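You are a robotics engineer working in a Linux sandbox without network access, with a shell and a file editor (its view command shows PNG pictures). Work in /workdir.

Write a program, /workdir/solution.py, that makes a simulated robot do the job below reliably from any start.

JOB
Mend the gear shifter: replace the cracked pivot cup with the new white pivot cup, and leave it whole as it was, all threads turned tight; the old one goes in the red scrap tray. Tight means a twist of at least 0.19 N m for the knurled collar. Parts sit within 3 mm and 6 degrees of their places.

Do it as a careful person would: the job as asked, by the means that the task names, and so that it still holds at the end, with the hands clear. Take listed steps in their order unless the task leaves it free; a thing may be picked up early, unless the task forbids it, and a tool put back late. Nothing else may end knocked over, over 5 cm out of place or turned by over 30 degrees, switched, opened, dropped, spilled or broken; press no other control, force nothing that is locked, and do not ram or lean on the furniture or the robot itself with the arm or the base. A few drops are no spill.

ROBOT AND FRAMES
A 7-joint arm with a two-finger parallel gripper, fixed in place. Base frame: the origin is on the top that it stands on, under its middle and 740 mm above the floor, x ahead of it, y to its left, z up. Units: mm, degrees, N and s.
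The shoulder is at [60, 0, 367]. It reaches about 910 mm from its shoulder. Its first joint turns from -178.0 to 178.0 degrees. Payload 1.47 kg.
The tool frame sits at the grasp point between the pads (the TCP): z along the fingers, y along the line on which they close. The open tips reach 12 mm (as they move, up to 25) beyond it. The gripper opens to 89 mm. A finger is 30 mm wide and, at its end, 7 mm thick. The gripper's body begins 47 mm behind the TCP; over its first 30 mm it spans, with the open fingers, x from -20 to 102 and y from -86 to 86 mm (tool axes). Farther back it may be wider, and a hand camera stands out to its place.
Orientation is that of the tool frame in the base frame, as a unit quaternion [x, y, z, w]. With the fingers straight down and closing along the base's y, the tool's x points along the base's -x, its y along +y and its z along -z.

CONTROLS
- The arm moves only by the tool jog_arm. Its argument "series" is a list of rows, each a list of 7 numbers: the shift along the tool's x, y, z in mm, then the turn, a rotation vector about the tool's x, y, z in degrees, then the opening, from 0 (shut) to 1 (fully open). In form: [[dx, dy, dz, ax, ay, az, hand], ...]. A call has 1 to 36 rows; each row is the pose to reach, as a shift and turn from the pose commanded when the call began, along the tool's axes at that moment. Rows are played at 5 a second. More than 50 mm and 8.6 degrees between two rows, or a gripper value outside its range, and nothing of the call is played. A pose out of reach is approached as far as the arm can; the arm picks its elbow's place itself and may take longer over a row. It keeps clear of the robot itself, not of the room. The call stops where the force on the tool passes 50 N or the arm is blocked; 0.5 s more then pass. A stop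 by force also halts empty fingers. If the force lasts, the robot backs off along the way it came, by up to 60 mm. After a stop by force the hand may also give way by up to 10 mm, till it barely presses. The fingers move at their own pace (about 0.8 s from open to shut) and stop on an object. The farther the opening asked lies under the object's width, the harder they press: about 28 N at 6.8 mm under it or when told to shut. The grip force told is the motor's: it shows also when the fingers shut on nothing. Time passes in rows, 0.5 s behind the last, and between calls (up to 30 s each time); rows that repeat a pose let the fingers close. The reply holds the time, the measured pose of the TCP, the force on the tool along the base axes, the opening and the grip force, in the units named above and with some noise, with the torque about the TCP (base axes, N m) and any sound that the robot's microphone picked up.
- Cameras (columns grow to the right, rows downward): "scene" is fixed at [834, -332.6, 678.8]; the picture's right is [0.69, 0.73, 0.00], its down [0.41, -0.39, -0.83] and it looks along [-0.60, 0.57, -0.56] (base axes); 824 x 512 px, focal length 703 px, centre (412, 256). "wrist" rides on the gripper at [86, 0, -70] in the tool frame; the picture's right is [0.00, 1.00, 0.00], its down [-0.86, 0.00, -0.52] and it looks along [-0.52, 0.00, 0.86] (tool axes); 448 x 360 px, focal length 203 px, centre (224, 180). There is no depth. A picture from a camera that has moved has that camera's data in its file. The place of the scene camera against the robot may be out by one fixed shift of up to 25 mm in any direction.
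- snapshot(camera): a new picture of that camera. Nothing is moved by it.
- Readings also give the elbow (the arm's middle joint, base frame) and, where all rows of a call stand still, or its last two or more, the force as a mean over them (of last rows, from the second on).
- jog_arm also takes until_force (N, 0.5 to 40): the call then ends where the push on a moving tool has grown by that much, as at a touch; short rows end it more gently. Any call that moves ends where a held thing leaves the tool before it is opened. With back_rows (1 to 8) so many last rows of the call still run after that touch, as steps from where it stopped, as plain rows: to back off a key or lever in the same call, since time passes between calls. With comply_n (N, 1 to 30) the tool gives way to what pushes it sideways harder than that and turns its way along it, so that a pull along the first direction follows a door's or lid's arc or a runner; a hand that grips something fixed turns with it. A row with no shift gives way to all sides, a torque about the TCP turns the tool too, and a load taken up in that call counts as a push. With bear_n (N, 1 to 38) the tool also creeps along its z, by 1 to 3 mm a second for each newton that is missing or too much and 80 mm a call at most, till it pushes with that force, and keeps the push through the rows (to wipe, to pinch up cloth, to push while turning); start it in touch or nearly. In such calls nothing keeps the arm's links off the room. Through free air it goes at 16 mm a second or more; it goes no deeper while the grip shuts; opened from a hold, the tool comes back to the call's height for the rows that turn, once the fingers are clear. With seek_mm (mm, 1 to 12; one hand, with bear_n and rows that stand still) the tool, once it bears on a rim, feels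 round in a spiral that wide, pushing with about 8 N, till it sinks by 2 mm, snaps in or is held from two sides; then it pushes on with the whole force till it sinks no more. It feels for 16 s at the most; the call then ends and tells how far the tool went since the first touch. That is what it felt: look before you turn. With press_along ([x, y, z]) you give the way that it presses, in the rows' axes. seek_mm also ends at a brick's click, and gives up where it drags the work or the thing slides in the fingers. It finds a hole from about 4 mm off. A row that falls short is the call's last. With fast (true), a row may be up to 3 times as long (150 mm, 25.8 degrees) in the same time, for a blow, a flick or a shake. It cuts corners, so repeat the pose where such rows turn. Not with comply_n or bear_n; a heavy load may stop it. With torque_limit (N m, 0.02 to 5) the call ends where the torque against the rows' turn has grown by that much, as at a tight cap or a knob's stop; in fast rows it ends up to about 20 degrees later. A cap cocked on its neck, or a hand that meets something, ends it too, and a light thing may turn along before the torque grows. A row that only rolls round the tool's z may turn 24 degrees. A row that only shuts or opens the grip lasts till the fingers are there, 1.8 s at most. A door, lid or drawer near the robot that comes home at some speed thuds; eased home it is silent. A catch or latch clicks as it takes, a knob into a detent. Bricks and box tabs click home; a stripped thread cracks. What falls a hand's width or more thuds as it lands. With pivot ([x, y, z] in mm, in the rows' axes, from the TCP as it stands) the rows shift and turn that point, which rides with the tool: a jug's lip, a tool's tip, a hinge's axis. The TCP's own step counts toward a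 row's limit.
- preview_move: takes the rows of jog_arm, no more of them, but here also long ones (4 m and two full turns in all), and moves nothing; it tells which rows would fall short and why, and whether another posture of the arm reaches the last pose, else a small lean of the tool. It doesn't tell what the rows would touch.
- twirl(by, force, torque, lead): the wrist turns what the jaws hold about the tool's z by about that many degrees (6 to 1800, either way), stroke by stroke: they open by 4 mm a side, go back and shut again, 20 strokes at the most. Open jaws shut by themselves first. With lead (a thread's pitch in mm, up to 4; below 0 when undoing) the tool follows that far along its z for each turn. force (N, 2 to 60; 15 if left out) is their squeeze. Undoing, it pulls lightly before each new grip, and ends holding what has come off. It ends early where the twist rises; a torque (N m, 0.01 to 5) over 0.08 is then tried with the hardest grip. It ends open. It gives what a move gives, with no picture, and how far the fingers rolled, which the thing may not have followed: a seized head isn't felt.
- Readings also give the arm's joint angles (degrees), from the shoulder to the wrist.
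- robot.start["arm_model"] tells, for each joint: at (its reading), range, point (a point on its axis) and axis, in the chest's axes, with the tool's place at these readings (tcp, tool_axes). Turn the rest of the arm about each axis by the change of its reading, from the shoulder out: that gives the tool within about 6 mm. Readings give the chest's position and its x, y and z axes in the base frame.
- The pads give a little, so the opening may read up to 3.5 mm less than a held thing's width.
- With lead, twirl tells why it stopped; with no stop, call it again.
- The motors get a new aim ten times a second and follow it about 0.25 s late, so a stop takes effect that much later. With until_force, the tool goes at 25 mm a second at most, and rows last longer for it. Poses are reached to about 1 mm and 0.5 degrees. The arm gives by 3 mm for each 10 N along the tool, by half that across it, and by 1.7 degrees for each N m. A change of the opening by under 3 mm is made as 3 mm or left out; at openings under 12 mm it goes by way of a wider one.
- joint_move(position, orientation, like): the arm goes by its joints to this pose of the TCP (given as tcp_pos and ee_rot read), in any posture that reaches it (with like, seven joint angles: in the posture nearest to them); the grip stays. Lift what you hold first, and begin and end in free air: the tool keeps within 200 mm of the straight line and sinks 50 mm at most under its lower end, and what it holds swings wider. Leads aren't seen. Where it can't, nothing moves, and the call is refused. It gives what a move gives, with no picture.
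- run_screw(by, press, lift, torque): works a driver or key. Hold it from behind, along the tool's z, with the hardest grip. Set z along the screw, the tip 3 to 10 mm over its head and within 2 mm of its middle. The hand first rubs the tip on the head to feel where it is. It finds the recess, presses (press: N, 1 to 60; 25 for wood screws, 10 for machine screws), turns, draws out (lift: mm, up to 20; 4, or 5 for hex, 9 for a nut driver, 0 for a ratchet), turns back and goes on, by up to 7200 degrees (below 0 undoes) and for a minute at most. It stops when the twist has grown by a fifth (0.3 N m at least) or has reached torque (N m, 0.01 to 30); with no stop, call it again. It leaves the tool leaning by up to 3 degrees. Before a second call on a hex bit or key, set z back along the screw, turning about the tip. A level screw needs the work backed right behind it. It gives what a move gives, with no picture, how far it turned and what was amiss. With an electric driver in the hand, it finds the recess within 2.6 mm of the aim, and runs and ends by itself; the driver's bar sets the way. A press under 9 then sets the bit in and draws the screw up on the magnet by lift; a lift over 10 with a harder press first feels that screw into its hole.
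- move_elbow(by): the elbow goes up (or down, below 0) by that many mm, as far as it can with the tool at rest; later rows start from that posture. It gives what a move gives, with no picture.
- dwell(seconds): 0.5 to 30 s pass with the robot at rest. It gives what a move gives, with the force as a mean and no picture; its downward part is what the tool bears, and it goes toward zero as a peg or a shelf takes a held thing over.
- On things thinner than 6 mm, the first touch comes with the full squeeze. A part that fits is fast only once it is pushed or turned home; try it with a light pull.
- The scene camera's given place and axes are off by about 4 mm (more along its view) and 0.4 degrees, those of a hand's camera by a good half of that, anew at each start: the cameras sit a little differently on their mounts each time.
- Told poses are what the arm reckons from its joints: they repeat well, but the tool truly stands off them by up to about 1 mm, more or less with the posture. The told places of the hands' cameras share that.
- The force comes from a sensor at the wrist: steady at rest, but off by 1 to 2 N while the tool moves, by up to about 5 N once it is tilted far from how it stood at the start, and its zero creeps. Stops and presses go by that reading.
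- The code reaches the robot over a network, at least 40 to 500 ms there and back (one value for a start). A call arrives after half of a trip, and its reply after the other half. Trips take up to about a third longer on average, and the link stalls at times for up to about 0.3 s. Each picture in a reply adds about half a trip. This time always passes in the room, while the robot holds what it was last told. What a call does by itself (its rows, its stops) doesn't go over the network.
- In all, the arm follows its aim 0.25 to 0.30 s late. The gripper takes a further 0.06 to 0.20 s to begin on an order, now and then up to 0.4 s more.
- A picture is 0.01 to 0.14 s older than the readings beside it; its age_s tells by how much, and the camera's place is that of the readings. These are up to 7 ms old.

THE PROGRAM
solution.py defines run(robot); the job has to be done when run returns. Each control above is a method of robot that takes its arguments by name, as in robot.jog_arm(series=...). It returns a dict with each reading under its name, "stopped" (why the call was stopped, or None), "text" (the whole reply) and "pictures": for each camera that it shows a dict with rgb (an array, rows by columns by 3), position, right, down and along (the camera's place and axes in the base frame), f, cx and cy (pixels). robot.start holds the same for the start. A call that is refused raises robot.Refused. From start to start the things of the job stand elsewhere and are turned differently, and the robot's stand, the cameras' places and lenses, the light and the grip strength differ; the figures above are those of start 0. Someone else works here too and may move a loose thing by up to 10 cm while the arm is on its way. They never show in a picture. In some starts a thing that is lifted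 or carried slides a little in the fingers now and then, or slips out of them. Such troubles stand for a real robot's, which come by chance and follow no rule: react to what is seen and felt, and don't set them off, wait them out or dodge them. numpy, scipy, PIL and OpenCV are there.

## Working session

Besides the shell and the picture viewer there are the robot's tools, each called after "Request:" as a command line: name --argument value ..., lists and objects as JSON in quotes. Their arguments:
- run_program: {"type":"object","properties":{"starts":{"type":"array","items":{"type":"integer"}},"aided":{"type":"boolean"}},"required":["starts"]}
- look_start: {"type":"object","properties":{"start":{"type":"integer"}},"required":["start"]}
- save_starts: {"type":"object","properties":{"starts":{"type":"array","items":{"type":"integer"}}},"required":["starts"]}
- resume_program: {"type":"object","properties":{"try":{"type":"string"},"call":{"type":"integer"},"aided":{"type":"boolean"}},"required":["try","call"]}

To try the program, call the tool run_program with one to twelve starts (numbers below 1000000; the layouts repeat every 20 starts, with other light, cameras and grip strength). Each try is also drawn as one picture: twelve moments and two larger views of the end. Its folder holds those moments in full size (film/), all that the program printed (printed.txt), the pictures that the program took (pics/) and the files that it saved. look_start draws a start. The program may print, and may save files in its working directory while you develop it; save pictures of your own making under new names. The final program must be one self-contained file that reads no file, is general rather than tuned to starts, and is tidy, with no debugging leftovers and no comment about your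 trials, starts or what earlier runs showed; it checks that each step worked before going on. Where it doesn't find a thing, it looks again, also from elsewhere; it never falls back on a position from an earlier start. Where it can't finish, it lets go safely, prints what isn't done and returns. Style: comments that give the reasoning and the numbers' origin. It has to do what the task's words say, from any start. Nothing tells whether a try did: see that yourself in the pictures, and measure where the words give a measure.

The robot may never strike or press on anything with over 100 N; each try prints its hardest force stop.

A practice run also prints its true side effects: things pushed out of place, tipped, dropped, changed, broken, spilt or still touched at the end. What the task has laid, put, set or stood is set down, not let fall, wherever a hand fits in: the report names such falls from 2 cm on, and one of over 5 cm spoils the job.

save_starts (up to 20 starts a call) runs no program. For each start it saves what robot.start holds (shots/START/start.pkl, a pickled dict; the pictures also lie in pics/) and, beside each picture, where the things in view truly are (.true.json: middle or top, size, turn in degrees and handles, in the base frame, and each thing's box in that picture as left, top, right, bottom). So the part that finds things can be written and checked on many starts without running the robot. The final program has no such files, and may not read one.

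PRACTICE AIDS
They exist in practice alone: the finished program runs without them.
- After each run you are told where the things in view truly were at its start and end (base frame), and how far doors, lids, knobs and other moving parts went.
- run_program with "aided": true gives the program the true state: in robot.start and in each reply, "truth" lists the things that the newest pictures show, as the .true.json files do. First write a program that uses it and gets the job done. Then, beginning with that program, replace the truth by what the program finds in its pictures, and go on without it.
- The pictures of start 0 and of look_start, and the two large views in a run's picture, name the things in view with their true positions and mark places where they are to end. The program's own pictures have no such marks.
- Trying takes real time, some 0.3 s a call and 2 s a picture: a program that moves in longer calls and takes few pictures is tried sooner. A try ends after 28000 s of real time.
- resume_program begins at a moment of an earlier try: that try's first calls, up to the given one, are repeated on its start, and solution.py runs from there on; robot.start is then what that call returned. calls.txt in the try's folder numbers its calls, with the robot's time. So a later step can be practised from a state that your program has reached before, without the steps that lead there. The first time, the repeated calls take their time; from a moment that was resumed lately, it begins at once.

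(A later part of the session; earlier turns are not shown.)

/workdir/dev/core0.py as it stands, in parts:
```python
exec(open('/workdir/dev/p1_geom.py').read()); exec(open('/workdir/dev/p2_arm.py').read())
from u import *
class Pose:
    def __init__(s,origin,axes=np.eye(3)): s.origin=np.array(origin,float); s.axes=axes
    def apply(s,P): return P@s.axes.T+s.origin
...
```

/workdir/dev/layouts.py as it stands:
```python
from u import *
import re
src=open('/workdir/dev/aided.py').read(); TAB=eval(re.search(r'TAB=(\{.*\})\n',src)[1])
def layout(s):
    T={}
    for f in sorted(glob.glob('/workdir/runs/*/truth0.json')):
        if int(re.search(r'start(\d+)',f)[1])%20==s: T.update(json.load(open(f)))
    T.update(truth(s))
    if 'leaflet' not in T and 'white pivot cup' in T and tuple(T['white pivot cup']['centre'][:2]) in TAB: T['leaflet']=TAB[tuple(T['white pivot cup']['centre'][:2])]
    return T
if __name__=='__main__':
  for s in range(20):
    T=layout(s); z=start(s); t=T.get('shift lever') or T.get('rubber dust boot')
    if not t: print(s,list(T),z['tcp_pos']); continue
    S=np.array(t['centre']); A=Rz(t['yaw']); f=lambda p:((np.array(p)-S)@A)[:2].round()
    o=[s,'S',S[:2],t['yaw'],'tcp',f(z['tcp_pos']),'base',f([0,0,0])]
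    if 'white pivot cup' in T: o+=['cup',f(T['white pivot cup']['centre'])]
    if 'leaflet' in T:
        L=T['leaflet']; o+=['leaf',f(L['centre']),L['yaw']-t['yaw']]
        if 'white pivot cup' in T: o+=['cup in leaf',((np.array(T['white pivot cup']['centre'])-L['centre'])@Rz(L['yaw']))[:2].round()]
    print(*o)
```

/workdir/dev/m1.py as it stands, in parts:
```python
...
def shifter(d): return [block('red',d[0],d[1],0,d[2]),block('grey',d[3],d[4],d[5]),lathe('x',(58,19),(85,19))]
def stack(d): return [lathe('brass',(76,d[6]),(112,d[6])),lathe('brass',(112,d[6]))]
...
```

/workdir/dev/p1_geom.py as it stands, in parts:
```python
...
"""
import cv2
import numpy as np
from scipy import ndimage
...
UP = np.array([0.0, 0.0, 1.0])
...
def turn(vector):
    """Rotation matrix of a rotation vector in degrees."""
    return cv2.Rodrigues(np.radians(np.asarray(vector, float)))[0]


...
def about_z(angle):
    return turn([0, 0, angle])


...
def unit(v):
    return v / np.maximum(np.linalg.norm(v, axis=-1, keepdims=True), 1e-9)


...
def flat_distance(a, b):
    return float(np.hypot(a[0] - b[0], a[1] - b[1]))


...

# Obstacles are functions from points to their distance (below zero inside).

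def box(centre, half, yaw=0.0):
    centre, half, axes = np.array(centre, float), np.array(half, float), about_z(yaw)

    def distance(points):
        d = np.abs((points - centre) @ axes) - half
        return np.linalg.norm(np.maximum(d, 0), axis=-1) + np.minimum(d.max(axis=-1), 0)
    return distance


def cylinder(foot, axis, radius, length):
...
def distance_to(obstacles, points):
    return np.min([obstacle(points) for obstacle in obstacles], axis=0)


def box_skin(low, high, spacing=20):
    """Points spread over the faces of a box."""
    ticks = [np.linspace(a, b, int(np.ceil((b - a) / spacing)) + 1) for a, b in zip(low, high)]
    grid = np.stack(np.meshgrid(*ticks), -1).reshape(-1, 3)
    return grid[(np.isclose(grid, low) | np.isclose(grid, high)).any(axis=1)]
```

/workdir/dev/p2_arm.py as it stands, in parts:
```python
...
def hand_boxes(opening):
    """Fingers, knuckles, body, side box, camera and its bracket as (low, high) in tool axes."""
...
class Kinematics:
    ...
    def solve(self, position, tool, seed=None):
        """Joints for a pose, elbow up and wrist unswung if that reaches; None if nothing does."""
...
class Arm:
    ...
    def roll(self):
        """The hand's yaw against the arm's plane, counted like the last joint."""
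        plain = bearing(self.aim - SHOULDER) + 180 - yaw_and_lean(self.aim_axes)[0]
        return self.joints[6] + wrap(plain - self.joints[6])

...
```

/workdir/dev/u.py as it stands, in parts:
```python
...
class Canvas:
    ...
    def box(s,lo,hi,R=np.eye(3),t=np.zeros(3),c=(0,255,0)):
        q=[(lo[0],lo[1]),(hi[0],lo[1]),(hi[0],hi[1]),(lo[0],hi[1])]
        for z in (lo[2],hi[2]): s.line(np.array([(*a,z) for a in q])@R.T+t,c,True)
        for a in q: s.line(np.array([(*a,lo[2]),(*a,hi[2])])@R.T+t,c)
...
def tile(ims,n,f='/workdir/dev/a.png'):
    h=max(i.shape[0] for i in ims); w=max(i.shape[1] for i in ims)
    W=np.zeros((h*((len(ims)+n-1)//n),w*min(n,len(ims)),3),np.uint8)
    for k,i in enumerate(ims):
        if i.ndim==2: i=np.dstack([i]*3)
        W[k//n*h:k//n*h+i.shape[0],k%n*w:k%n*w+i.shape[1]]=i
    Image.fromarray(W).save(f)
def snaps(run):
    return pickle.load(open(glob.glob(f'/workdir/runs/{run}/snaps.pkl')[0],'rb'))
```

View /workdir/dev/a.png

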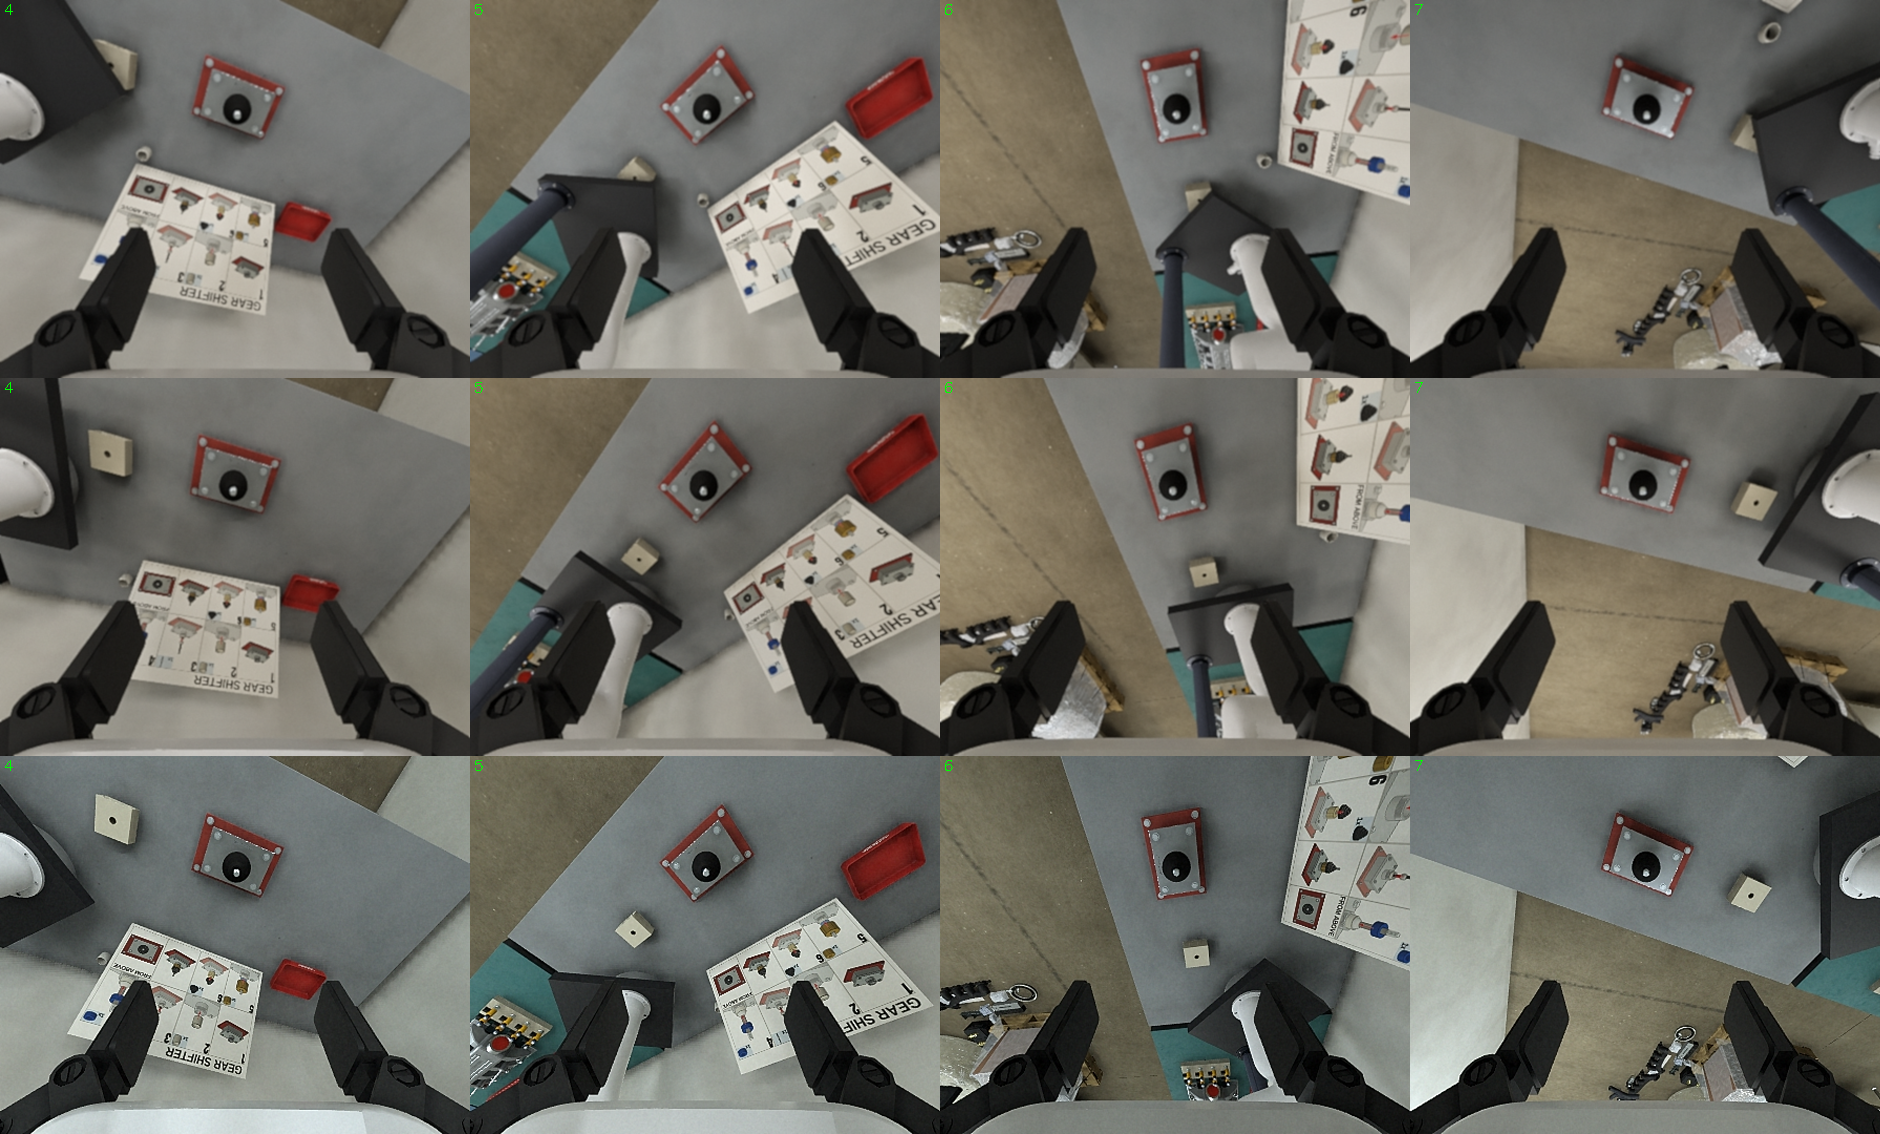

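```bash
cd /workdir/dev; python3 - <<'E'
s=open('p1_geom.py').read()
if 'class Pose' not in s:
    s=s.replace('''# Obstacles are functions''','''def ramp(value, zero, one):
    return np.clip((value - zero) / (one - zero), 0, 1)


class Pose:
    """A place and three axes (the matrix's columns)."""

    def __init__(self, origin, axes=np.eye(3)):
        self.origin, self.axes = np.array(origin, float), axes
        self.axis = axes[:, 2]

    def apply(self, points):
        return np.asarray(points) @ self.axes.T + self.origin

    def local(self, points):
        return (points - self.origin) @ self.axes

    def __matmul__(self, other):
        return Pose(self.apply(other.origin), self.axes @ other.axes)

    def inverse(self):
        return Pose(-self.origin @ self.axes, self.axes.T)

    def shifted(self, shift):
        return Pose(self.origin + shift, self.axes)

    def raised(self, height):
        return self.shifted(height * UP)

    def turned(self, rotation, pivot):
        return Pose(pivot + rotation @ (self.origin - pivot), rotation @ self.axes)


# Obstacles are functions''')
    open('p1_geom.py','w').write(s)
E
cat > p3_vision.py <<'E'


# ----------------------------------------------------------------------------------- the things
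# A shape is a list of convex pieces (colour, points). Each thing has its origin under the middle
# of its foot and z along its axis. The sizes were measured by fitting these shapes to pictures.

def lathe(colour, *profile):
    """A round piece from (height, radius) pairs; a single pair gives a face or a hole."""
    angles = np.linspace(0, 2 * np.pi, 32, endpoint=False)
    return colour, np.vstack([np.c_[r * np.cos(angles), r * np.sin(angles), np.full(32, z)] for z, r in profile])


def block(colour, half_x, half_y, bottom, top):
    return colour, box_skin((-half_x, -half_y, bottom), (half_x, half_y, top), 50)


class Thing:
    """Something to be seen and kept clear of. Its pose is None while it is unknown."""

    def __init__(self, name, colour, shape, symmetry=None, solids=None):
        self.name, self.colour, self.shape = name, colour, shape
        self.symmetry = symmetry                # turn after which it looks the same; None if round
        self.points = np.vstack([points for _, points in shape])
        self.height = self.points[:, 2].max()
        self.radius = np.abs(self.points[:, :2]).max(axis=0).mean()
        if solids is None and symmetry:
            solids = [box([0, 0, self.height / 2], self.points.max(axis=0) * [1, 1, 0.5])]
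        self.solids = solids or [cylinder([0, 0, 0], UP, self.radius, self.height)]
        self.pose = None

    def centre(self, pose=None):
        return (pose or self.pose).apply([0, 0, self.height / 2])

    def posed(self, centre, axes):
        return Pose(centre - axes[:, 2] * self.height / 2, axes)

    def __call__(self, points):
        return distance_to(self.solids, self.pose.local(points))


def boot_shape(z=0):
    return [lathe("dark", (z, 28.1), (z + 15, 28.1), (z + 34.8, 15.9), (z + 42, 10.5))]


def cup_shape(colour):
    return [lathe(colour, (0, 14), (2, 15.1), (29, 15.1)), lathe(colour, (29, 15.1)),
            lathe(None, (29, 13.1)), lathe(None, (0, 9))]


def ring_shape(z=0):
    return [lathe("blue", (z, 14.7), (z + 12, 14.7)), lathe("blue", (z + 12, 14.7))]


COLLAR_SHAPE = [lathe("brass", (0, 24.8), (36, 24.8)), lathe("brass", (36, 24.4)),
                lathe(None, (36, 8.7)), lathe(None, (0, 19))]
LEVER_SHAPE = [lathe(None, (0, 5), (36, 5)), lathe(None, (36, 5), (41, 11), (47, 12.5), (53, 11), (57, 6)),
               *ring_shape(57), lathe("dark", (69, 5.9), (113, 5.9)), lathe(None, (113, 5), (128.5, 5))]
HOUSING_SHAPE = [block("red", 95, 65, 0, 9.5), block("not red", 70.4, 48.5, 55.7, 55.7)]
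HOUSING_SOLIDS = [box([0, 0, 8], [95, 65, 8]), box([0, 0, 32], [71, 49, 32]), cylinder([0, 0, 0], UP, 19, 85)]
HOLDER_SHAPE = [block("pale", 35, 35, 0, 40), block("pale", 35, 35, 40, 40), lathe(None, (40, 6.2))]
TRAY_SHAPE = [("red", np.vstack([block("red", 68, 52, 0, 0)[1], block("red", 74, 55, 30, 30)[1]]))]

# The leaflet is a sheet that leans back on a foot plate, propped by two ribs.
SHEET = Pose([0, -21, 133], turn([60.6, 0, 0]))
LEAFLET_SHAPE = [block("pale", 210, 96, 0, 4), ("pale", SHEET.apply(block("pale", 210, 152, 0, 0)[1]))]
LEAFLET_SOLIDS = [box([0, 0, 2], [210, 96, 2]), box(SHEET.origin, [211, 153, 3], SHEET.axes),
                  box([0, 25, 95], [130, 107, 27], turn([107, 0, 0]))]


# ---------------------------------------------------------------------------------------- sight

def sample(image, pixels):
    """The image between its pixels; pixel i covers the coordinates i to i + 1."""
    grid = np.atleast_2d((pixels - 0.5).astype(np.float32).view(np.complex64)[..., 0])
    values = cv2.remap(image, grid.real.copy(), grid.imag.copy(), cv2.INTER_LINEAR)
    return values.reshape(pixels.shape[:-1] + image.shape[2:])


def outward_normals(polygon):
    return unit((np.roll(polygon, -1, axis=0) - polygon)[:, ::-1] * [1, -1])


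class View:
    """A picture of the hand camera. `free` is 1 where nothing known blocks the sight."""

    def __init__(self, picture, hand, mount, opening):
        self.hand, self.camera = hand, hand @ mount
        self.f, self.middle = picture["f"], np.array([picture["cx"], picture["cy"]])
        self.rgb = cv2.GaussianBlur(np.asarray(picture["rgb"], np.float32), (0, 0), 0.6)
        self.free = np.ones(self.rgb.shape[:2], np.float32)
        self.free[int(0.9 * len(self.free)):] = 0                       # the gripper's body
        self.hide([hand.apply(box_skin(low, high)) for low, high in hand_boxes(opening)[:7]])
        self.colours = {}

    def classify(self, table_rgb):
        """Rate each pixel for each colour. Ratios to the table's grey cancel cast and exposure;
        each ramp spans the gap between the values measured on that material and on the others."""
        red, green, blue = np.moveaxis(np.log((self.rgb / table_rgb + 0.06) / 1.06), -1, 0)
        light, rosy, yellow = (red + green + blue) / 3, red - green, green - blue
        warm = cv2.GaussianBlur(red - blue, (0, 0), 0.8)
        maps = {"red": ramp(rosy - yellow, 0.15, 0.45) * ramp(rosy, 0.2, 0.4),
                "brass": ramp(yellow, 0.2, 0.42) * ramp(rosy - 0.45 * yellow, 0.08, 0.0),
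                "brown": ramp(yellow, 0.2, 0.35) * ramp(rosy - 0.45 * yellow, -0.04, 0.05),
                "blue": ramp(yellow, -0.2, -0.45),
                "dark": ramp(light, -0.8, -1.3) * ramp(np.abs(warm), 0.6, 0.35),
                "pale": (np.maximum(ramp(warm, 0.03, 0.08), ramp(light, 0.25, 0.45))
                         * ramp(warm, 0.42, 0.3) * ramp(light, -1.4, -0.9)),
                "table": (ramp(np.abs(warm), 0.08, 0.04) * ramp(light, -1.1, -0.8) * ramp(light, 0.4, 0.25)
                          * ramp(ndimage.gaussian_gradient_magnitude(light, 1.2), 0.04, 0.02))}
        maps["not red"] = 1 - maps["red"]
        self.colours = {name: values.astype(np.float32) for name, values in maps.items()}

    def project(self, points):
        local = self.camera.local(points)
        return self.middle + self.f * local[..., :2] / np.maximum(local[..., 2:], 1)

    def hull(self, points):
        """Those of the points that span their outline, and their pixels."""
        ahead = np.flatnonzero(self.camera.local(points)[:, 2] > 10)
        if len(ahead) < 3:
            return ahead[:0], np.zeros((0, 2))
        pixels = self.project(points[ahead])
        corners = cv2.convexHull(pixels.astype(np.float32), returnPoints=False)[:, 0]
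        return ahead[corners], pixels[corners]

    def hide(self, clouds):
        clear = np.ones_like(self.free)
        for points in clouds:
            corners, pixels = self.hull(points)
            if len(corners):
                cv2.fillConvexPoly(clear, pixels.astype(np.int32), 0)
        self.free = self.free * cv2.erode(clear, np.ones((5, 5)))

    def past(self, things):
        """This view without what those things cover."""
        view = copy.copy(self)
        view.hide([thing.pose.apply(points) for thing in things for _, points in thing.shape])
        return view

    def pieces(self, thing, pose):
        """(colour, corners, their pixels) of each piece, the farthest along the axis first."""
        level = pose.local(self.camera.origin)[2]
        found = []
        for colour, points in sorted(thing.shape, key=lambda piece: -abs(level - piece[1][:, 2].mean())):
            corners, pixels = self.hull(pose.apply(points))
            if len(corners) > 2:
                found.append((colour, points[corners], pixels))
        return found

    def overlap(self, thing, pose):
        """Shares of the thing's picture that show its colour and that can be seen, and the same
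        for a band round it. It is drawn into a small window, so its size costs no time."""
        pieces = self.pieces(thing, pose)
        if not pieces:
            return np.zeros(4)
        pixels = np.clip(np.vstack([p for _, _, p in pieces]), -100, 2 * self.middle + 100)
        scale = 48 / max(np.ptp(pixels, axis=0).max(), 1)
        shift = 32 - scale * (pixels.min(axis=0) + pixels.max(axis=0)) / 2
        warp = np.c_[scale * np.eye(2), shift + scale / 2 - 0.5]

        def window(image):
            return cv2.warpAffine(image, warp, (64, 64))

        def drawn(colours):
            mask = np.zeros((128, 128), np.uint8)
            for colour, _, polygon in pieces:
                corners = (32 * (polygon * scale + shift) - 8).astype(np.int32)
                cv2.fillConvexPoly(mask, corners, 255 * (colour in colours), shift=4)
            return cv2.resize(mask, (64, 64), interpolation=cv2.INTER_AREA) / np.float32(255)

        def shares(mask, colour):
            seen = mask * free
            return np.array([(seen * window(self.colours[colour])).sum(), seen.sum()]) / (mask.sum() + 1)

        free = window(self.free)
        colours = {colour for colour, _, _ in pieces}
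        whole = drawn(colours)
        inside = [shares(drawn({colour}), colour) for colour in colours - {None}] or [np.zeros(2)]
        return np.r_[np.mean(inside, axis=0), shares(cv2.dilate(whole, np.ones((13, 13))) - whole, thing.colour)]

    def outline(self, thing, pose):
        """Points of the thing (in its own axes) on its visible edges, and the edges' normals."""
        pieces = self.pieces(thing, pose)
        found = [np.zeros((0, 5))]
        for i, (_, corners, polygon) in enumerate(pieces):
            run = np.r_[0, np.cumsum(np.linalg.norm(np.roll(polygon, -1, axis=0) - polygon, axis=1))]
            stops = np.linspace(0, run[-1], int(np.clip(run[-1] / 2, 8, 160)), endpoint=False)
            part, side = np.modf(np.interp(stops, run, np.arange(len(run))))
            side = side.astype(int) % len(corners)
            points = corners[side] + part[:, None] * (np.roll(corners, -1, axis=0) - corners)[side]
            pixels = self.project(pose.apply(points))
            seen = sample(self.free, pixels) > 0.99
            for _, _, cover in pieces[i + 1:]:
                normals = outward_normals(cover)
                seen &= (pixels @ normals.T - (cover * normals).sum(axis=1)).max(axis=1) > 0.3
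            found.append(np.c_[points, outward_normals(polygon)[side]][seen])
        return np.hsplit(np.vstack(found), [3])

    def edges(self, thing, pose, reach):
        """For each outline point, the clearest step in colour within about `reach` pixels."""
        points, normals = self.outline(thing, pose)
        if not len(points):
            return points, normals, np.zeros((0, 2)), np.zeros(0)
        offsets = np.arange(-2.5 * reach - 1, 2.5 * reach + 1.1, 0.25)
        lines = self.project(pose.apply(points))[:, None] + offsets[:, None] * normals[:, None]
        along = (normals[:, ::-1] * [1, -1])[:, None]
        profile = np.mean([sample(self.rgb, lines + k * along) for k in (-1, 0, 1)], axis=0)
        slope = 4 * np.sqrt((ndimage.gaussian_filter1d(profile, 2, axis=1, order=1) ** 2).mean(axis=-1))
        peak = slope == ndimage.maximum_filter1d(slope, 3, axis=1)
        best = np.argmax(peak * slope / (slope + 10) * np.exp(-0.5 * (offsets / reach) ** 2), axis=1)
        rows = np.arange(len(points))
        strength = slope[rows, best] ** 2
        return points, normals, lines[rows, best], strength / (strength + 4 ** 2)   # grain gives 1 to 2


# How far a fit may change a pose: spreads of the shifts along, and turns about, x, y and z.
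STANDING = np.array([30, 30, 0, 0, 0, 0.0])
TURNING = np.array([30, 30, 0, 0, 0, 20.0])
LOOSE = np.array([30, 30, 30, 20, 20, 20.0])


def nudged(thing, pose, step):
    return pose.turned(turn(step[3:]), thing.centre(pose)).shifted(step[:3])


def match(thing, pose, views):
    """Near 1 if the thing's colours fill its outline and end there; near 0 if not, or unseen."""
    inside, seen, around, seen_around = np.sum([view.overlap(thing, pose) for view in views], axis=0)
    return inside / (seen + 0.1) - (around + 0.05) / (seen_around + 0.1)


def fit_colours(thing, pose, views, freedom):
    """The pose nearby that matches best, and its match."""
    steps = np.diag([0.4 * thing.radius] * 3 + [15] * 3)[freedom > 0]
    simplex = np.vstack([np.zeros(len(steps)), np.eye(len(steps))])
    best = minimize(lambda x: -match(thing, nudged(thing, pose, x @ steps), views), simplex[0], method="Nelder-Mead",
                    options={"initial_simplex": simplex, "xatol": 0.04, "fatol": 0.01, "maxfev": 35 * len(steps)})
    return nudged(thing, pose, best.x @ steps), -best.fun


def edge_misses(pose, views, edges):
    """By how many pixels each outline point misses its edge."""
    return np.concatenate([((view.project(pose.apply(points)) - pixels) * normals).sum(axis=1)
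                           for view, (points, normals, pixels, _) in zip(views, edges)])


def fit_outline(thing, views, posed, count, reaches=(3, 2, 1, 1)):
    """Choose `count` numbers, each expected within about 1 of 0, so that the outline at
    posed(numbers) lies on edges. Returns the pose and the share of its outline that does."""
    numbers = np.zeros(count)
    for reach in reaches:
        pose = posed(numbers)
        edges = [view.edges(thing, pose, reach) for view in views]
        weights = np.concatenate([edge[3] for edge in edges])
        for _ in range(4):
            misses = edge_misses(posed(numbers), views, edges)
            slopes = np.array([edge_misses(posed(numbers + 1e-3 * e), views, edges) - misses for e in np.eye(count)])
            weighted = 1e3 * slopes * weights / (1 + (misses / (0.4 * reach)) ** 2)   # stray edges count little
            numbers -= np.linalg.solve(1e3 * weighted @ slopes.T + np.eye(count), weighted @ misses + numbers)
    pose = posed(numbers)
    return pose, (weights * (np.abs(edge_misses(pose, views, edges)) < 1)).sum() / (len(weights) + 5)


def fit_edges(thing, pose, views, freedom, **options):
    steps = np.diag(freedom)[freedom > 0]
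    return fit_outline(thing, views, lambda x: nudged(thing, pose, x @ steps), len(steps), **options)


class Grid:
    """A square of level points, for maps seen from above."""

    def __init__(self, middle, half, spacing):
        ticks = np.arange(-half, half + 1, spacing)
        self.spacing = spacing
        self.points = np.stack(np.meshgrid(ticks + middle[0], ticks + middle[1], [0.0]), -1)[:, :, 0]

    def gather(self, views, colour, height=0.0):
        """In how many views each point shows that colour, and in how many it can be seen."""
        shown = seen = 0
        for view in views:
            pixels = view.project(self.points + height * UP)
            free = sample(view.free, pixels)
            shown, seen = shown + free * sample(view.colours[colour], pixels), seen + free
        return shown, seen

    def blobs(self, views, colour, height, radius):
        """High where a patch of that colour and size stands out from what is round it."""
        maps = self.gather(views, colour, height)

        def share(width):
            shown, seen = (cv2.GaussianBlur(m, (0, 0), width / self.spacing) for m in maps)
            return shown / (seen + 0.3)
        return np.maximum(share(0.6 * radius) - share(1.8 * radius), 0)

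    def peaks(self, values, count):
        rows, columns = np.nonzero((values == ndimage.maximum_filter(values, 7)) & (values > 0.02))
        best = np.argsort(-values[rows, columns])[:count]
        return self.points[rows[best], columns[best]]


def best_fit(thing, guesses, views, freedom, keep=4):
    """Refine the most promising guesses; returns the best pose, its match and its edge share."""
    results = []
    for guess in sorted(guesses, key=lambda pose: -match(thing, pose, views))[:keep]:
        pose, share = fit_edges(thing, fit_colours(thing, guess, views, freedom)[0], views, freedom)
        results.append((pose, match(thing, pose, views), share))
    return max(results, key=lambda result: result[1] + result[2], default=(None, 0, 0))


def standing_guesses(thing, places):
    return [Pose(place, about_z(yaw)) for place in places for yaw in range(0, thing.symmetry or 1, 30)]


def find_standing(thing, views, grid):
    places = grid.peaks(grid.blobs(views, thing.colour, thing.height / 2, thing.radius), 6)
    return best_fit(thing, standing_guesses(thing, places), views, TURNING if thing.symmetry else STANDING)


def find_table(views, grid):
    """The table top as a tall box: the rectangle round the largest even grey area."""
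    shown, seen = grid.gather(views, "table")
    labels, _ = ndimage.label(ndimage.binary_opening(shown > 0.5 * seen + 0.2, iterations=2))
    largest = labels == 1 + np.argmax(np.bincount(labels.ravel(), minlength=2)[1:])
    middle, size, yaw = cv2.minAreaRect(grid.points[largest][:, :2].astype(np.float32))
    return middle, size, yaw, largest
E
python3 - <<'E'
s=open('/workdir/dev/p1_geom.py').read()
s=s.replace("import cv2\n","import copy\n\nimport cv2\n").replace('''def box(centre, half, yaw=0.0):
    centre, half, axes = np.array(centre, float), np.array(half, float), about_z(yaw)
''','''def box(centre, half, axes=np.eye(3)):
    centre, half = np.array(centre, float), np.array(half, float)
''')
open('/workdir/dev/p1_geom.py','w').write(s)
E
cat > core.py <<'E'
import os; os.environ['OPENBLAS_NUM_THREADS']='1'
for f in ('p1_geom','p2_arm','p3_vision'): exec(compile(open(f'/workdir/dev/{f}.py').read(),f,'exec'))
from u import *
from layouts import layout
import time,sys
np.set_printoptions(suppress=True,linewidth=170,precision=2)
MOUNT=Pose([86,0,-70],turn([-24.38,-24.38,87.64]))
def mkview(sn,mount=MOUNT,ref=None):
    l=sn['last']; v=View(sn['pic'],Pose(l['tcp_pos'],Rot.from_quat(l['ee_rot']).as_matrix()),mount,l['grip_width']); v.raw=sn['pic']['rgb']
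    v.classify(np.median(v.rgb) if ref is None else ref); return v
def tpose(t): return Pose([*t['centre'][:2],t.get('foot_top_z',[0])[0]],about_z(t['yaw']))
def draw(v,*tp,k=1):
    im=cv2.resize(v.raw,None,fx=k,fy=k,interpolation=cv2.INTER_CUBIC)
    for t,p in tp:
        if p is not None:
            for a in v.project(p.apply(v.outline(t,p)[0]))*k: cv2.circle(im,tuple(int(x) for x in a),0 if k<2 else 1,(0,255,0),-1)
    return im
E
cat > t1.py <<'E'
from core import *
ims=[]
stand=Thing('stand',None,[(None,box_skin((-130,-146,0),(134,230,102),50)),(None,box_skin((0,-60,100),(120,60,430),50)),(None,box_skin((-105,135,100),(-45,195,700),50))]); stand.pose=Pose([0,0,0])
for f in sorted(glob.glob('../runs/010*')+glob.glob('../runs/009*')):
    r=f.split('/')[-1]; D=snaps(r)['snaps']; s=int(r.split('start')[1]); T=layout(s%20); t0=time.time()
    V=[mkview(x) for x in D[3:9]]; St=tpose(T['shift lever']); St.origin[2]=0
    sh=Thing('shifter','red',HOUSING_SHAPE+boot_shape(100),180); V0=[mkview(x) for x in D[:3]] if r<'010' and 0 or r>='010' else V[::2]
    g=Grid(V0[0].hand.origin,700,5)
    pl=g.peaks(np.sqrt(g.blobs(V0,'dark',120,28)*g.blobs(V0,'red',5,110)),4)
    p,m,e=best_fit(sh,standing_guesses(sh,pl),V0,TURNING); sh.pose=p
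    print(r,'S',(p.origin-St.origin)[:2].round(),'%.2f %.2f'%(m,e),end=' ')
    ring=p.apply(lathe(None,(0,135),(0,150))[1])
    ref=np.median(np.vstack([sample(v.rgb,v.project(ring))[sample(v.free,v.project(ring))>.99] for v in V]),0)
    for v in V: v.classify(ref)
    g=Grid(p.origin,900,5); mid,size,yaw,L=find_table([v.past([stand]) for v in V],g)
    c=St.local(Pose([*mid,0],about_z(yaw)).apply(block('',size[0]/2,size[1]/2,0,0)[1])); print('table',c.min(0)[:2].round(),c.max(0)[:2].round(),'%.1fs'%(time.time()-t0))
    a,b=g.gather(V,'table'); ims.append(np.dstack([a/(b+.01)*255,L*255,a/(b+.01)*255]).astype(np.uint8)[20:-20,20:-20])
tile(ims,6)
E
python3 t1.py
```

```text
009_start21 S [1. 1.] 0.77 0.77 table [-609. -194.] [591. 501.] 1.0s
009_start22 S [ 1. -1.] 0.71 0.64 table [-599. -199.] [594. 501.] 0.9s
009_start23 S [-2. -0.] 0.75 0.64 table [-305. -192.] [586. 493.] 0.9s
009_start25 S [0. 0.] 0.68 0.51 table [-600. -199.] [590. 501.] 0.9s
009_start26 S [-2.  2.] 0.67 0.52 table [-602. -197.] [588. 493.] 1.0s
009_start29 S [ 0. -1.] 0.74 0.83 table [-225. -191.] [585. 494.] 0.9s
009_start31 S [1. 0.] 0.73 0.79 table [-412. -196.] [589. 492.] 0.8s
009_start32 S [ 3. -2.] 0.69 0.56 table [-605. -198.] [594. 505.] 0.7s
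009_start33 S [1. 2.] 0.71 0.63 table [-602. -196.] [590. 499.] 0.8s
009_start34 S [-3. -1.] 0.72 0.64 table [-351. -197.] [596. 507.] 0.8s
010_start40 S [ 1. -1.] 0.75 0.87 table [-269. -191.] [591. 494.] 0.9s
010_start41 S [0. 1.] 0.75 0.61 table [-310. -202.] [600. 502.] 0.8s
010_start44 S [-0. -1.] 0.76 0.73 table [-584. -195.] [586. 495.] 0.9s
010_start47 S [-2. -7.] 0.63 0.47 table [-597. -199.] [592. 506.] 0.9s
010_start48 S [ 3. -2.] 0.73 0.67 table [-578. -192.] [587. 498.] 0.9s
010_start50 S [-5.  2.] 0.66 0.60 table [-312. -193.] [589. 496.] 0.8s
010_start53 S [3. 0.] 0.73 0.67 table [-592. -195.] [588. 495.] 0.8s
010_start55 S [4. 0.] 0.67 0.47 table [-602. -201.] [593. 503.] 0.8s
010_start56 S [1. 1.] 0.75 0.78 table [-416. -194.] [589. 506.] 0.8s
010_start57 S [-1.  1.] 0.75 0.62 table [-592. -194.] [581. 495.] 0.8s
010_start58 S [0. 1.] 0.69 0.90 table [-600. -194.] [590. 501.] 0.8s
010_start59 S [4. 0.] 0.71 0.65 table [-596. -195.] [589. 495.] 0.8s
```

View /workdir/dev/a.png

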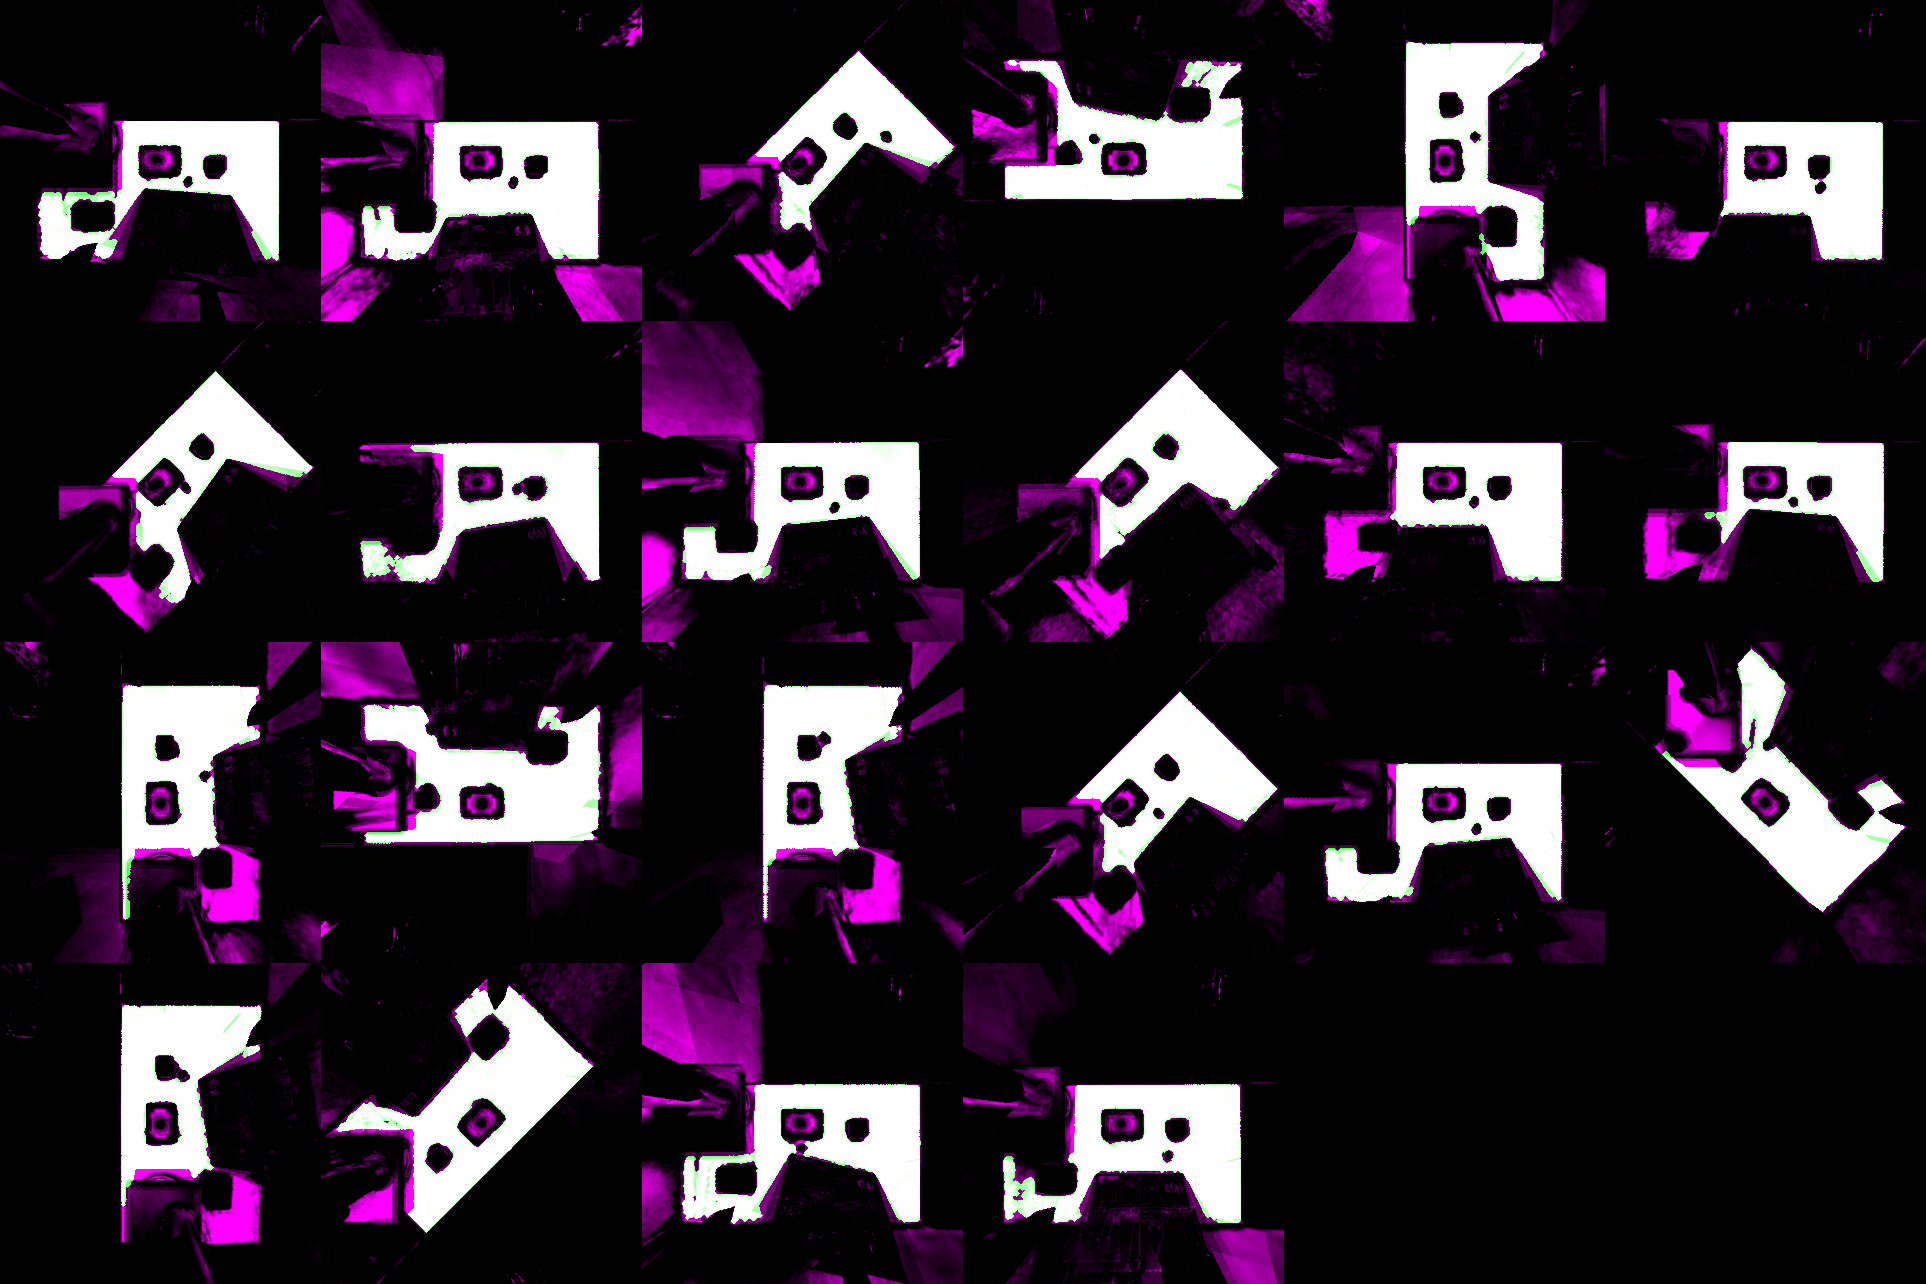

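```bash
cd /workdir/dev; python3 - <<'E'
s=open('p3_vision.py').read()
s=s[:s.index('def find_table')]
s+='''def find_table(views, grid):
    """The points of the largest even grey area."""
    shown, seen = grid.gather(views, "table")
    labels, _ = ndimage.label(ndimage.binary_opening(shown > 0.5 * seen + 0.2, iterations=2))
    return grid.points[labels == 1 + np.argmax(np.bincount(labels.ravel(), minlength=2)[1:])]


def fence(points, axes):
    """An obstacle: all that is outside the level rectangle with these axes round the points."""
    low, high = (points @ axes).min(axis=0), (points @ axes).max(axis=0)
    return lambda p: np.minimum(p @ axes - low, high - p @ axes)[..., :2].min(axis=-1)
'''
s=s.replace('''    def past(self, things):
        """This view without what those things cover."""
        view = copy.copy(self)
        view.hide([thing.pose.apply(points) for thing in things for _, points in thing.shape])
        return view
''','''    def past(self, things, bounds=None):
        """This view without what those things cover, nor what lies beyond the table's bounds."""
        view = copy.copy(self)
        view.hide([thing.pose.apply(points) for thing in things for _, points in thing.shape])
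        if bounds:
            pixels = np.dstack(np.indices(self.free.shape)[::-1]) + 0.5 - self.middle
            rays = np.dstack([pixels, np.full(self.free.shape, self.f)]) @ self.camera.axes.T
            ground = self.camera.origin + rays * self.camera.origin[2] / np.maximum(-rays[..., 2:], 1e-3)
            view.free = view.free * (bounds(ground) > 0)
        return view
''')
open('p3_vision.py','w').write(s)
E
cat > t1.py <<'E'
from core import *
ims=[]
stand=Thing('stand',None,[(None,box_skin((-130,-146,68),(134,230,102),50)),lathe(None,(0,105),(70,105)),(None,box_skin((0,-60,100),(120,60,430),50)),(None,box_skin((-105,135,100),(-45,195,700),50))]); stand.pose=Pose([0,0,0])
for f in sorted(glob.glob('../runs/010*')+glob.glob('../runs/009*')):
    r=f.split('/')[-1]; D=snaps(r)['snaps']; s=int(r.split('start')[1]); T=layout(s%20); t0=time.time()
    V=[mkview(x) for x in D[3:9]]; St=tpose(T['shift lever']); St.origin[2]=0
    sh=Thing('shifter','red',HOUSING_SHAPE+boot_shape(100),180); sh.pose=p=St
    ring=p.apply(lathe(None,(0,135),(0,150))[1])
    ref=np.median(np.vstack([sample(v.rgb,v.project(ring))[sample(v.free,v.project(ring))>.99] for v in V]),0)
    for v in V: v.classify(ref)
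    g=Grid(p.origin,800,5); P=find_table([v.past([stand]) for v in V],g)
    A=about_z(cv2.minAreaRect(P[:,:2].astype(np.float32))[2]); room=fence(np.vstack([P,stand.points]),A)
    known=[stand,sh]; print(r,end=' ')
    for t,tp in ((Thing('leaflet','pale',LEAFLET_SHAPE,360),tpose(T['leaflet']).origin),(Thing('tray','red',TRAY_SHAPE,180),St.apply([-320,270,0])),(Thing('holder','pale',HOLDER_SHAPE,90),St.apply([270,20,0])),(Thing('cup','pale',cup_shape('pale')),tpose(T['white pivot cup']).origin)):
        t.pose,m,e=find_standing(t,[v.past(known,room) for v in V],g)
        if t.pose is None: print('|',t.name,'none',end=' '); continue
        print('|',t.name,'%3.0f %.2f %.2f'%(flat_distance(t.pose.origin,tp),m,e),end=' '); known.append(t)
    print('%.1fs'%(time.time()-t0)); v=V[2].past(known[:1],room); ims.append(cv2.resize((draw(V[2],*[(t,t.pose) for t in known[1:]])*(0.6+.4*v.free[...,None])).astype(np.uint8),None,fx=.7,fy=.7,interpolation=cv2.INTER_AREA))
tile(ims,6)
E
python3 t1.py
```

```text
009_start21 | leaflet   2 0.81 0.68 | tray   2 0.87 0.65 | holder   2 0.81 0.67 | cup   1 0.50 0.77 2.7s
009_start22 | leaflet   5 0.65 0.74 | tray   4 0.86 0.64 | holder   1 0.79 0.60 | cup   1 0.42 0.71 3.0s
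009_start23 | leaflet   1 0.76 0.84 | tray   6 0.87 0.55 | holder   1 0.69 0.68 | cup   1 0.55 0.68 3.1s
009_start25 | leaflet   3 0.75 0.57 | tray   2 0.84 0.55 | holder   6 0.64 0.53 | cup   5 0.45 0.63 2.9s
009_start26 | leaflet   4 0.77 0.70 | tray   1 0.85 0.60 | holder   1 0.71 0.47 | cup   2 0.49 0.63 3.0s
009_start29 | leaflet   0 0.78 0.86 | tray   5 0.86 0.80 | holder   1 0.71 0.81 | cup   2 0.61 0.74 3.2s
009_start31 | leaflet   2 0.81 0.90 | tray   6 0.88 0.76 | holder   2 0.70 0.83 | cup   2 0.47 0.74 3.1s
009_start32 | leaflet   4 0.79 0.63 | tray   3 0.77 0.59 | holder   4 0.65 0.39 | cup   2 0.27 0.54 3.0s
009_start33 | leaflet   2 0.81 0.78 | tray   8 0.87 0.68 | holder   3 0.79 0.72 | cup   1 0.53 0.63 3.1s
009_start34 | leaflet   7 0.76 0.74 | tray  10 0.81 0.67 | holder   2 0.73 0.39 | cup   9 0.50 0.65 3.3s
010_start40 | leaflet   1 0.80 0.85 | tray   6 0.87 0.71 | holder   1 0.79 0.82 | cup   1 0.59 0.74 3.1s
010_start41 | leaflet   2 0.78 0.56 | tray   1 0.84 0.49 | holder   1 0.69 0.60 | cup   3 0.44 0.57 2.9s
010_start44 | leaflet   1 0.68 0.93 | tray   5 0.88 0.75 | holder   1 0.77 0.76 | cup   1 0.59 0.80 3.0s
010_start47 | leaflet   6 0.67 0.46 | tray  10 0.77 0.42 | holder   8 0.58 0.44 | cup  13 0.52 0.48 3.1s
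010_start48 | leaflet   1 0.71 0.76 | tray   2 0.85 0.52 | holder   2 0.72 0.55 | cup   1 0.49 0.62 3.1s
010_start50 | leaflet   4 0.79 0.67 | tray   1 0.86 0.60 | holder   3 0.64 0.43 | cup   3 0.43 0.59 3.0s
010_start53 | leaflet   5 0.80 0.77 | tray   7 0.87 0.61 | holder   2 0.78 0.60 | cup   1 0.56 0.76 3.0s
010_start55 | leaflet   3 0.78 0.57 | tray   4 0.84 0.50 | holder   4 0.72 0.47 | cup   7 0.52 0.53 3.1s
010_start56 | leaflet   3 0.78 0.85 | tray   1 0.86 0.71 | holder   3 0.75 0.81 | cup   4 0.66 0.81 3.0s
010_start57 | leaflet   1 0.73 0.80 | tray   5 0.86 0.54 | holder   0 0.79 0.70 | cup   4 0.51 0.69 3.0s
010_start58 | leaflet   1 0.76 0.97 | tray   5 0.88 0.74 | holder   1 0.80 0.93 | cup   1 0.50 0.88 3.1s
010_start59 | leaflet   5 0.64 0.77 | tray   3 0.87 0.70 | holder   1 0.70 0.48 | cup   2 0.39 0.63 3.1s
```

```bash
cd /workdir/dev; cat >> p3_vision.py <<'E'


def calibrate(shifter, views, mount):
    """Fit the camera's mount and the shifter's pose together. Seen from several sides, an error
    of the mount goes round with the hand while the shifter stays, which tells the two apart."""
    start, fitted = shifter.pose, [mount]

    def posed(x):
        fitted[0] = mount @ Pose(3 * x[:3], turn(0.3 * x[3:6]))
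        for view in views:
            view.camera = view.hand @ fitted[0]
        return nudged(shifter, start, np.r_[10 * x[6:8], 0, 0, 0, 5 * x[8]])
    shifter.pose, share = fit_outline(shifter, views, posed, 9, reaches=(8, 5, 3, 2, 1, 1))
    return fitted[0], share
E
python3 - <<'E'
s=open('t1.py').read()
s=s.replace("    ring=p.apply","""    C=[mkview(x) for x in (D[9:13] if r>='010' else D[11:15])]; sh.pose=St.shifted([3,-3,0]); M,e=calibrate(sh,C,MOUNT); print((sh.pose.origin-St.origin)[:2].round(1),'%.2f'%e,end=' ')
    for v in V: v.camera=v.hand@M
    ring=p.apply""")
s=s.replace("known.append(t)","known.append(t); print('(%.2f %.2f)'%find_standing(t,[v.past(known,room) for v in V],g)[1:],end=' ')")
open('t1.py','w').write(s)
E
python3 t1.py
```

```text
[0.5 0.2] 0.91 009_start21 | leaflet   1 0.81 0.98 (0.67 0.87) | tray   4 0.89 0.86 (0.00 0.00) | holder   1 0.84 0.86 (0.51 0.41) | cup   1 0.66 0.87 (0.28 0.17) 5.9s
[0.2 0.1] 0.89 009_start22 | leaflet   3 0.66 0.80 (0.12 0.13) | tray   4 0.88 0.81 (0.00 0.00) | holder   1 0.79 0.89 (0.11 0.23) | cup   1 0.51 0.80 (0.10 0.18) 5.6s
[-0.8 -0.7] 0.88 009_start23 | leaflet   1 0.77 0.89 (0.62 0.75) | tray   3 0.88 0.80 (0.00 0.00) | holder   1 0.70 0.85 (0.32 0.27) | cup   2 0.62 0.78 (0.24 0.31) 5.5s
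[-1.  -0.1] 0.80 009_start25 | leaflet   1 0.75 0.79 (0.12 0.12) | tray   2 0.86 0.67 (0.00 0.00) | holder   1 0.68 0.84 (0.37 0.20) | cup   4 0.57 0.61 (0.37 0.11) 5.4s
[-0.9  0.3] 0.84 009_start26 | leaflet   1 0.76 0.81 (0.12 0.09) | tray   1 0.85 0.69 (0.00 0.00) | holder   3 0.77 0.86 (0.23 0.24) | cup   2 0.57 0.63 (0.32 0.14) 5.6s
[-0.1 -0.1] 0.86 009_start29 | leaflet   1 0.78 0.86 (0.11 0.13) | tray   4 0.85 0.84 (0.00 0.00) | holder   0 0.71 0.81 (0.45 0.50) | cup   2 0.65 0.75 (0.33 0.30) 5.8s
[-0.6 -0.6] 0.84 009_start31 | leaflet   2 0.80 0.88 (0.65 0.70) | tray   4 0.88 0.82 (0.00 0.00) | holder   2 0.70 0.84 (0.33 0.26) | cup   3 0.47 0.71 (0.20 0.25) 5.7s
[-0.   0.2] 0.85 009_start32 | leaflet   3 0.80 0.84 (0.20 0.14) | tray   2 0.79 0.82 (0.00 0.00) | holder   1 0.69 0.83 (0.27 0.27) | cup   2 0.50 0.73 (0.20 0.34) 5.8s
[-0.2  0.2] 0.82 009_start33 | leaflet   4 0.81 0.85 (0.19 0.13) | tray   6 0.88 0.71 (0.00 0.00) | holder   1 0.78 0.82 (0.22 0.15) | cup   2 0.56 0.65 (0.33 0.06) 5.9s
[-0.1 -0.5] 0.88 009_start34 | leaflet   1 0.77 0.88 (0.68 0.72) | tray   1 0.87 0.77 (0.00 0.00) | holder   1 0.85 0.88 (0.40 0.28) | cup   4 0.71 0.85 (0.18 0.22) 6.0s
[-0.2  0.6] 0.87 010_start40 | leaflet   0 0.79 0.80 (0.60 0.84) | tray   4 0.87 0.74 (0.00 0.00) | holder   2 0.78 0.81 (0.54 0.37) | cup   1 0.56 0.75 (0.30 0.18) 5.7s
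[-0.   0.2] 0.82 010_start41 | leaflet   2 0.79 0.76 (0.62 0.82) | tray   2 0.86 0.63 (0.00 0.00) | holder   1 0.72 0.80 (0.54 0.38) | cup   4 0.50 0.64 (0.17 0.32) 5.8s
[ 0.2 -0.5] 0.89 010_start44 | leaflet   2 0.70 0.85 (0.12 0.07) | tray   4 0.87 0.70 (0.00 0.00) | holder   2 0.76 0.85 (0.37 0.30) | cup   2 0.63 0.77 (0.35 0.29) 5.8s
[-0.2 -0.4] 0.84 010_start47 | leaflet   2 0.68 0.83 (0.29 0.13) | tray   4 0.87 0.80 (0.00 0.00) | holder   2 0.69 0.80 (0.34 0.45) | cup   4 0.52 0.70 (0.15 0.19) 5.9s
[-0.  -0.1] 0.87 010_start48 | leaflet   2 0.72 0.83 (0.15 0.19) | tray   3 0.88 0.79 (0.00 0.00) | holder   0 0.76 0.90 (0.34 0.40) | cup   1 0.70 0.76 (0.26 0.29) 6.0s
[-0.5  0.2] 0.80 010_start50 | leaflet   1 0.79 0.73 (0.59 0.69) | tray   1 0.87 0.69 (0.00 0.00) | holder   2 0.67 0.75 (0.35 0.21) | cup   3 0.49 0.63 (0.17 0.29) 6.1s
[-0.   0.6] 0.84 010_start53 | leaflet   4 0.80 0.86 (0.18 0.15) | tray   6 0.88 0.78 (0.00 0.00) | holder   2 0.80 0.88 (0.13 0.25) | cup   2 0.67 0.83 (0.04 0.11) 5.9s
[0.4 0.5] 0.85 010_start55 | leaflet   2 0.78 0.81 (0.25 0.10) | tray   2 0.88 0.73 (0.00 0.00) | holder   2 0.78 0.64 (0.29 0.30) | cup   3 0.63 0.66 (0.21 0.36) 6.1s
[0.1 0.1] 0.90 010_start56 | leaflet   1 0.78 0.78 (0.16 0.28) | tray   3 0.87 0.80 (0.00 0.00) | holder   0 0.78 0.91 (0.33 0.42) | cup   2 0.69 0.80 (0.21 0.26) 6.0s
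[-0.6  0.2] 0.90 010_start57 | leaflet   3 0.74 0.86 (0.18 0.18) | tray   2 0.89 0.76 (0.00 0.00) | holder   1 0.81 0.89 (0.32 0.57) | cup   3 0.54 0.72 (0.24 0.36) 6.4s
[ 0.3 -0. ] 0.91 010_start58 | leaflet   1 0.76 0.91 (0.67 0.86) | tray   3 0.89 0.77 (0.00 0.00) | holder   1 0.80 0.92 (0.47 0.43) | cup   2 0.48 0.87 (0.21 0.23) 6.2s
[-0.2  0.2] 0.90 010_start59 | leaflet   3 0.65 0.86 (0.63 0.86) | tray   4 0.88 0.80 (0.00 0.00) | holder   1 0.73 0.86 (0.53 0.42) | cup   1 0.48 0.80 (0.29 0.30) 6.3s
```

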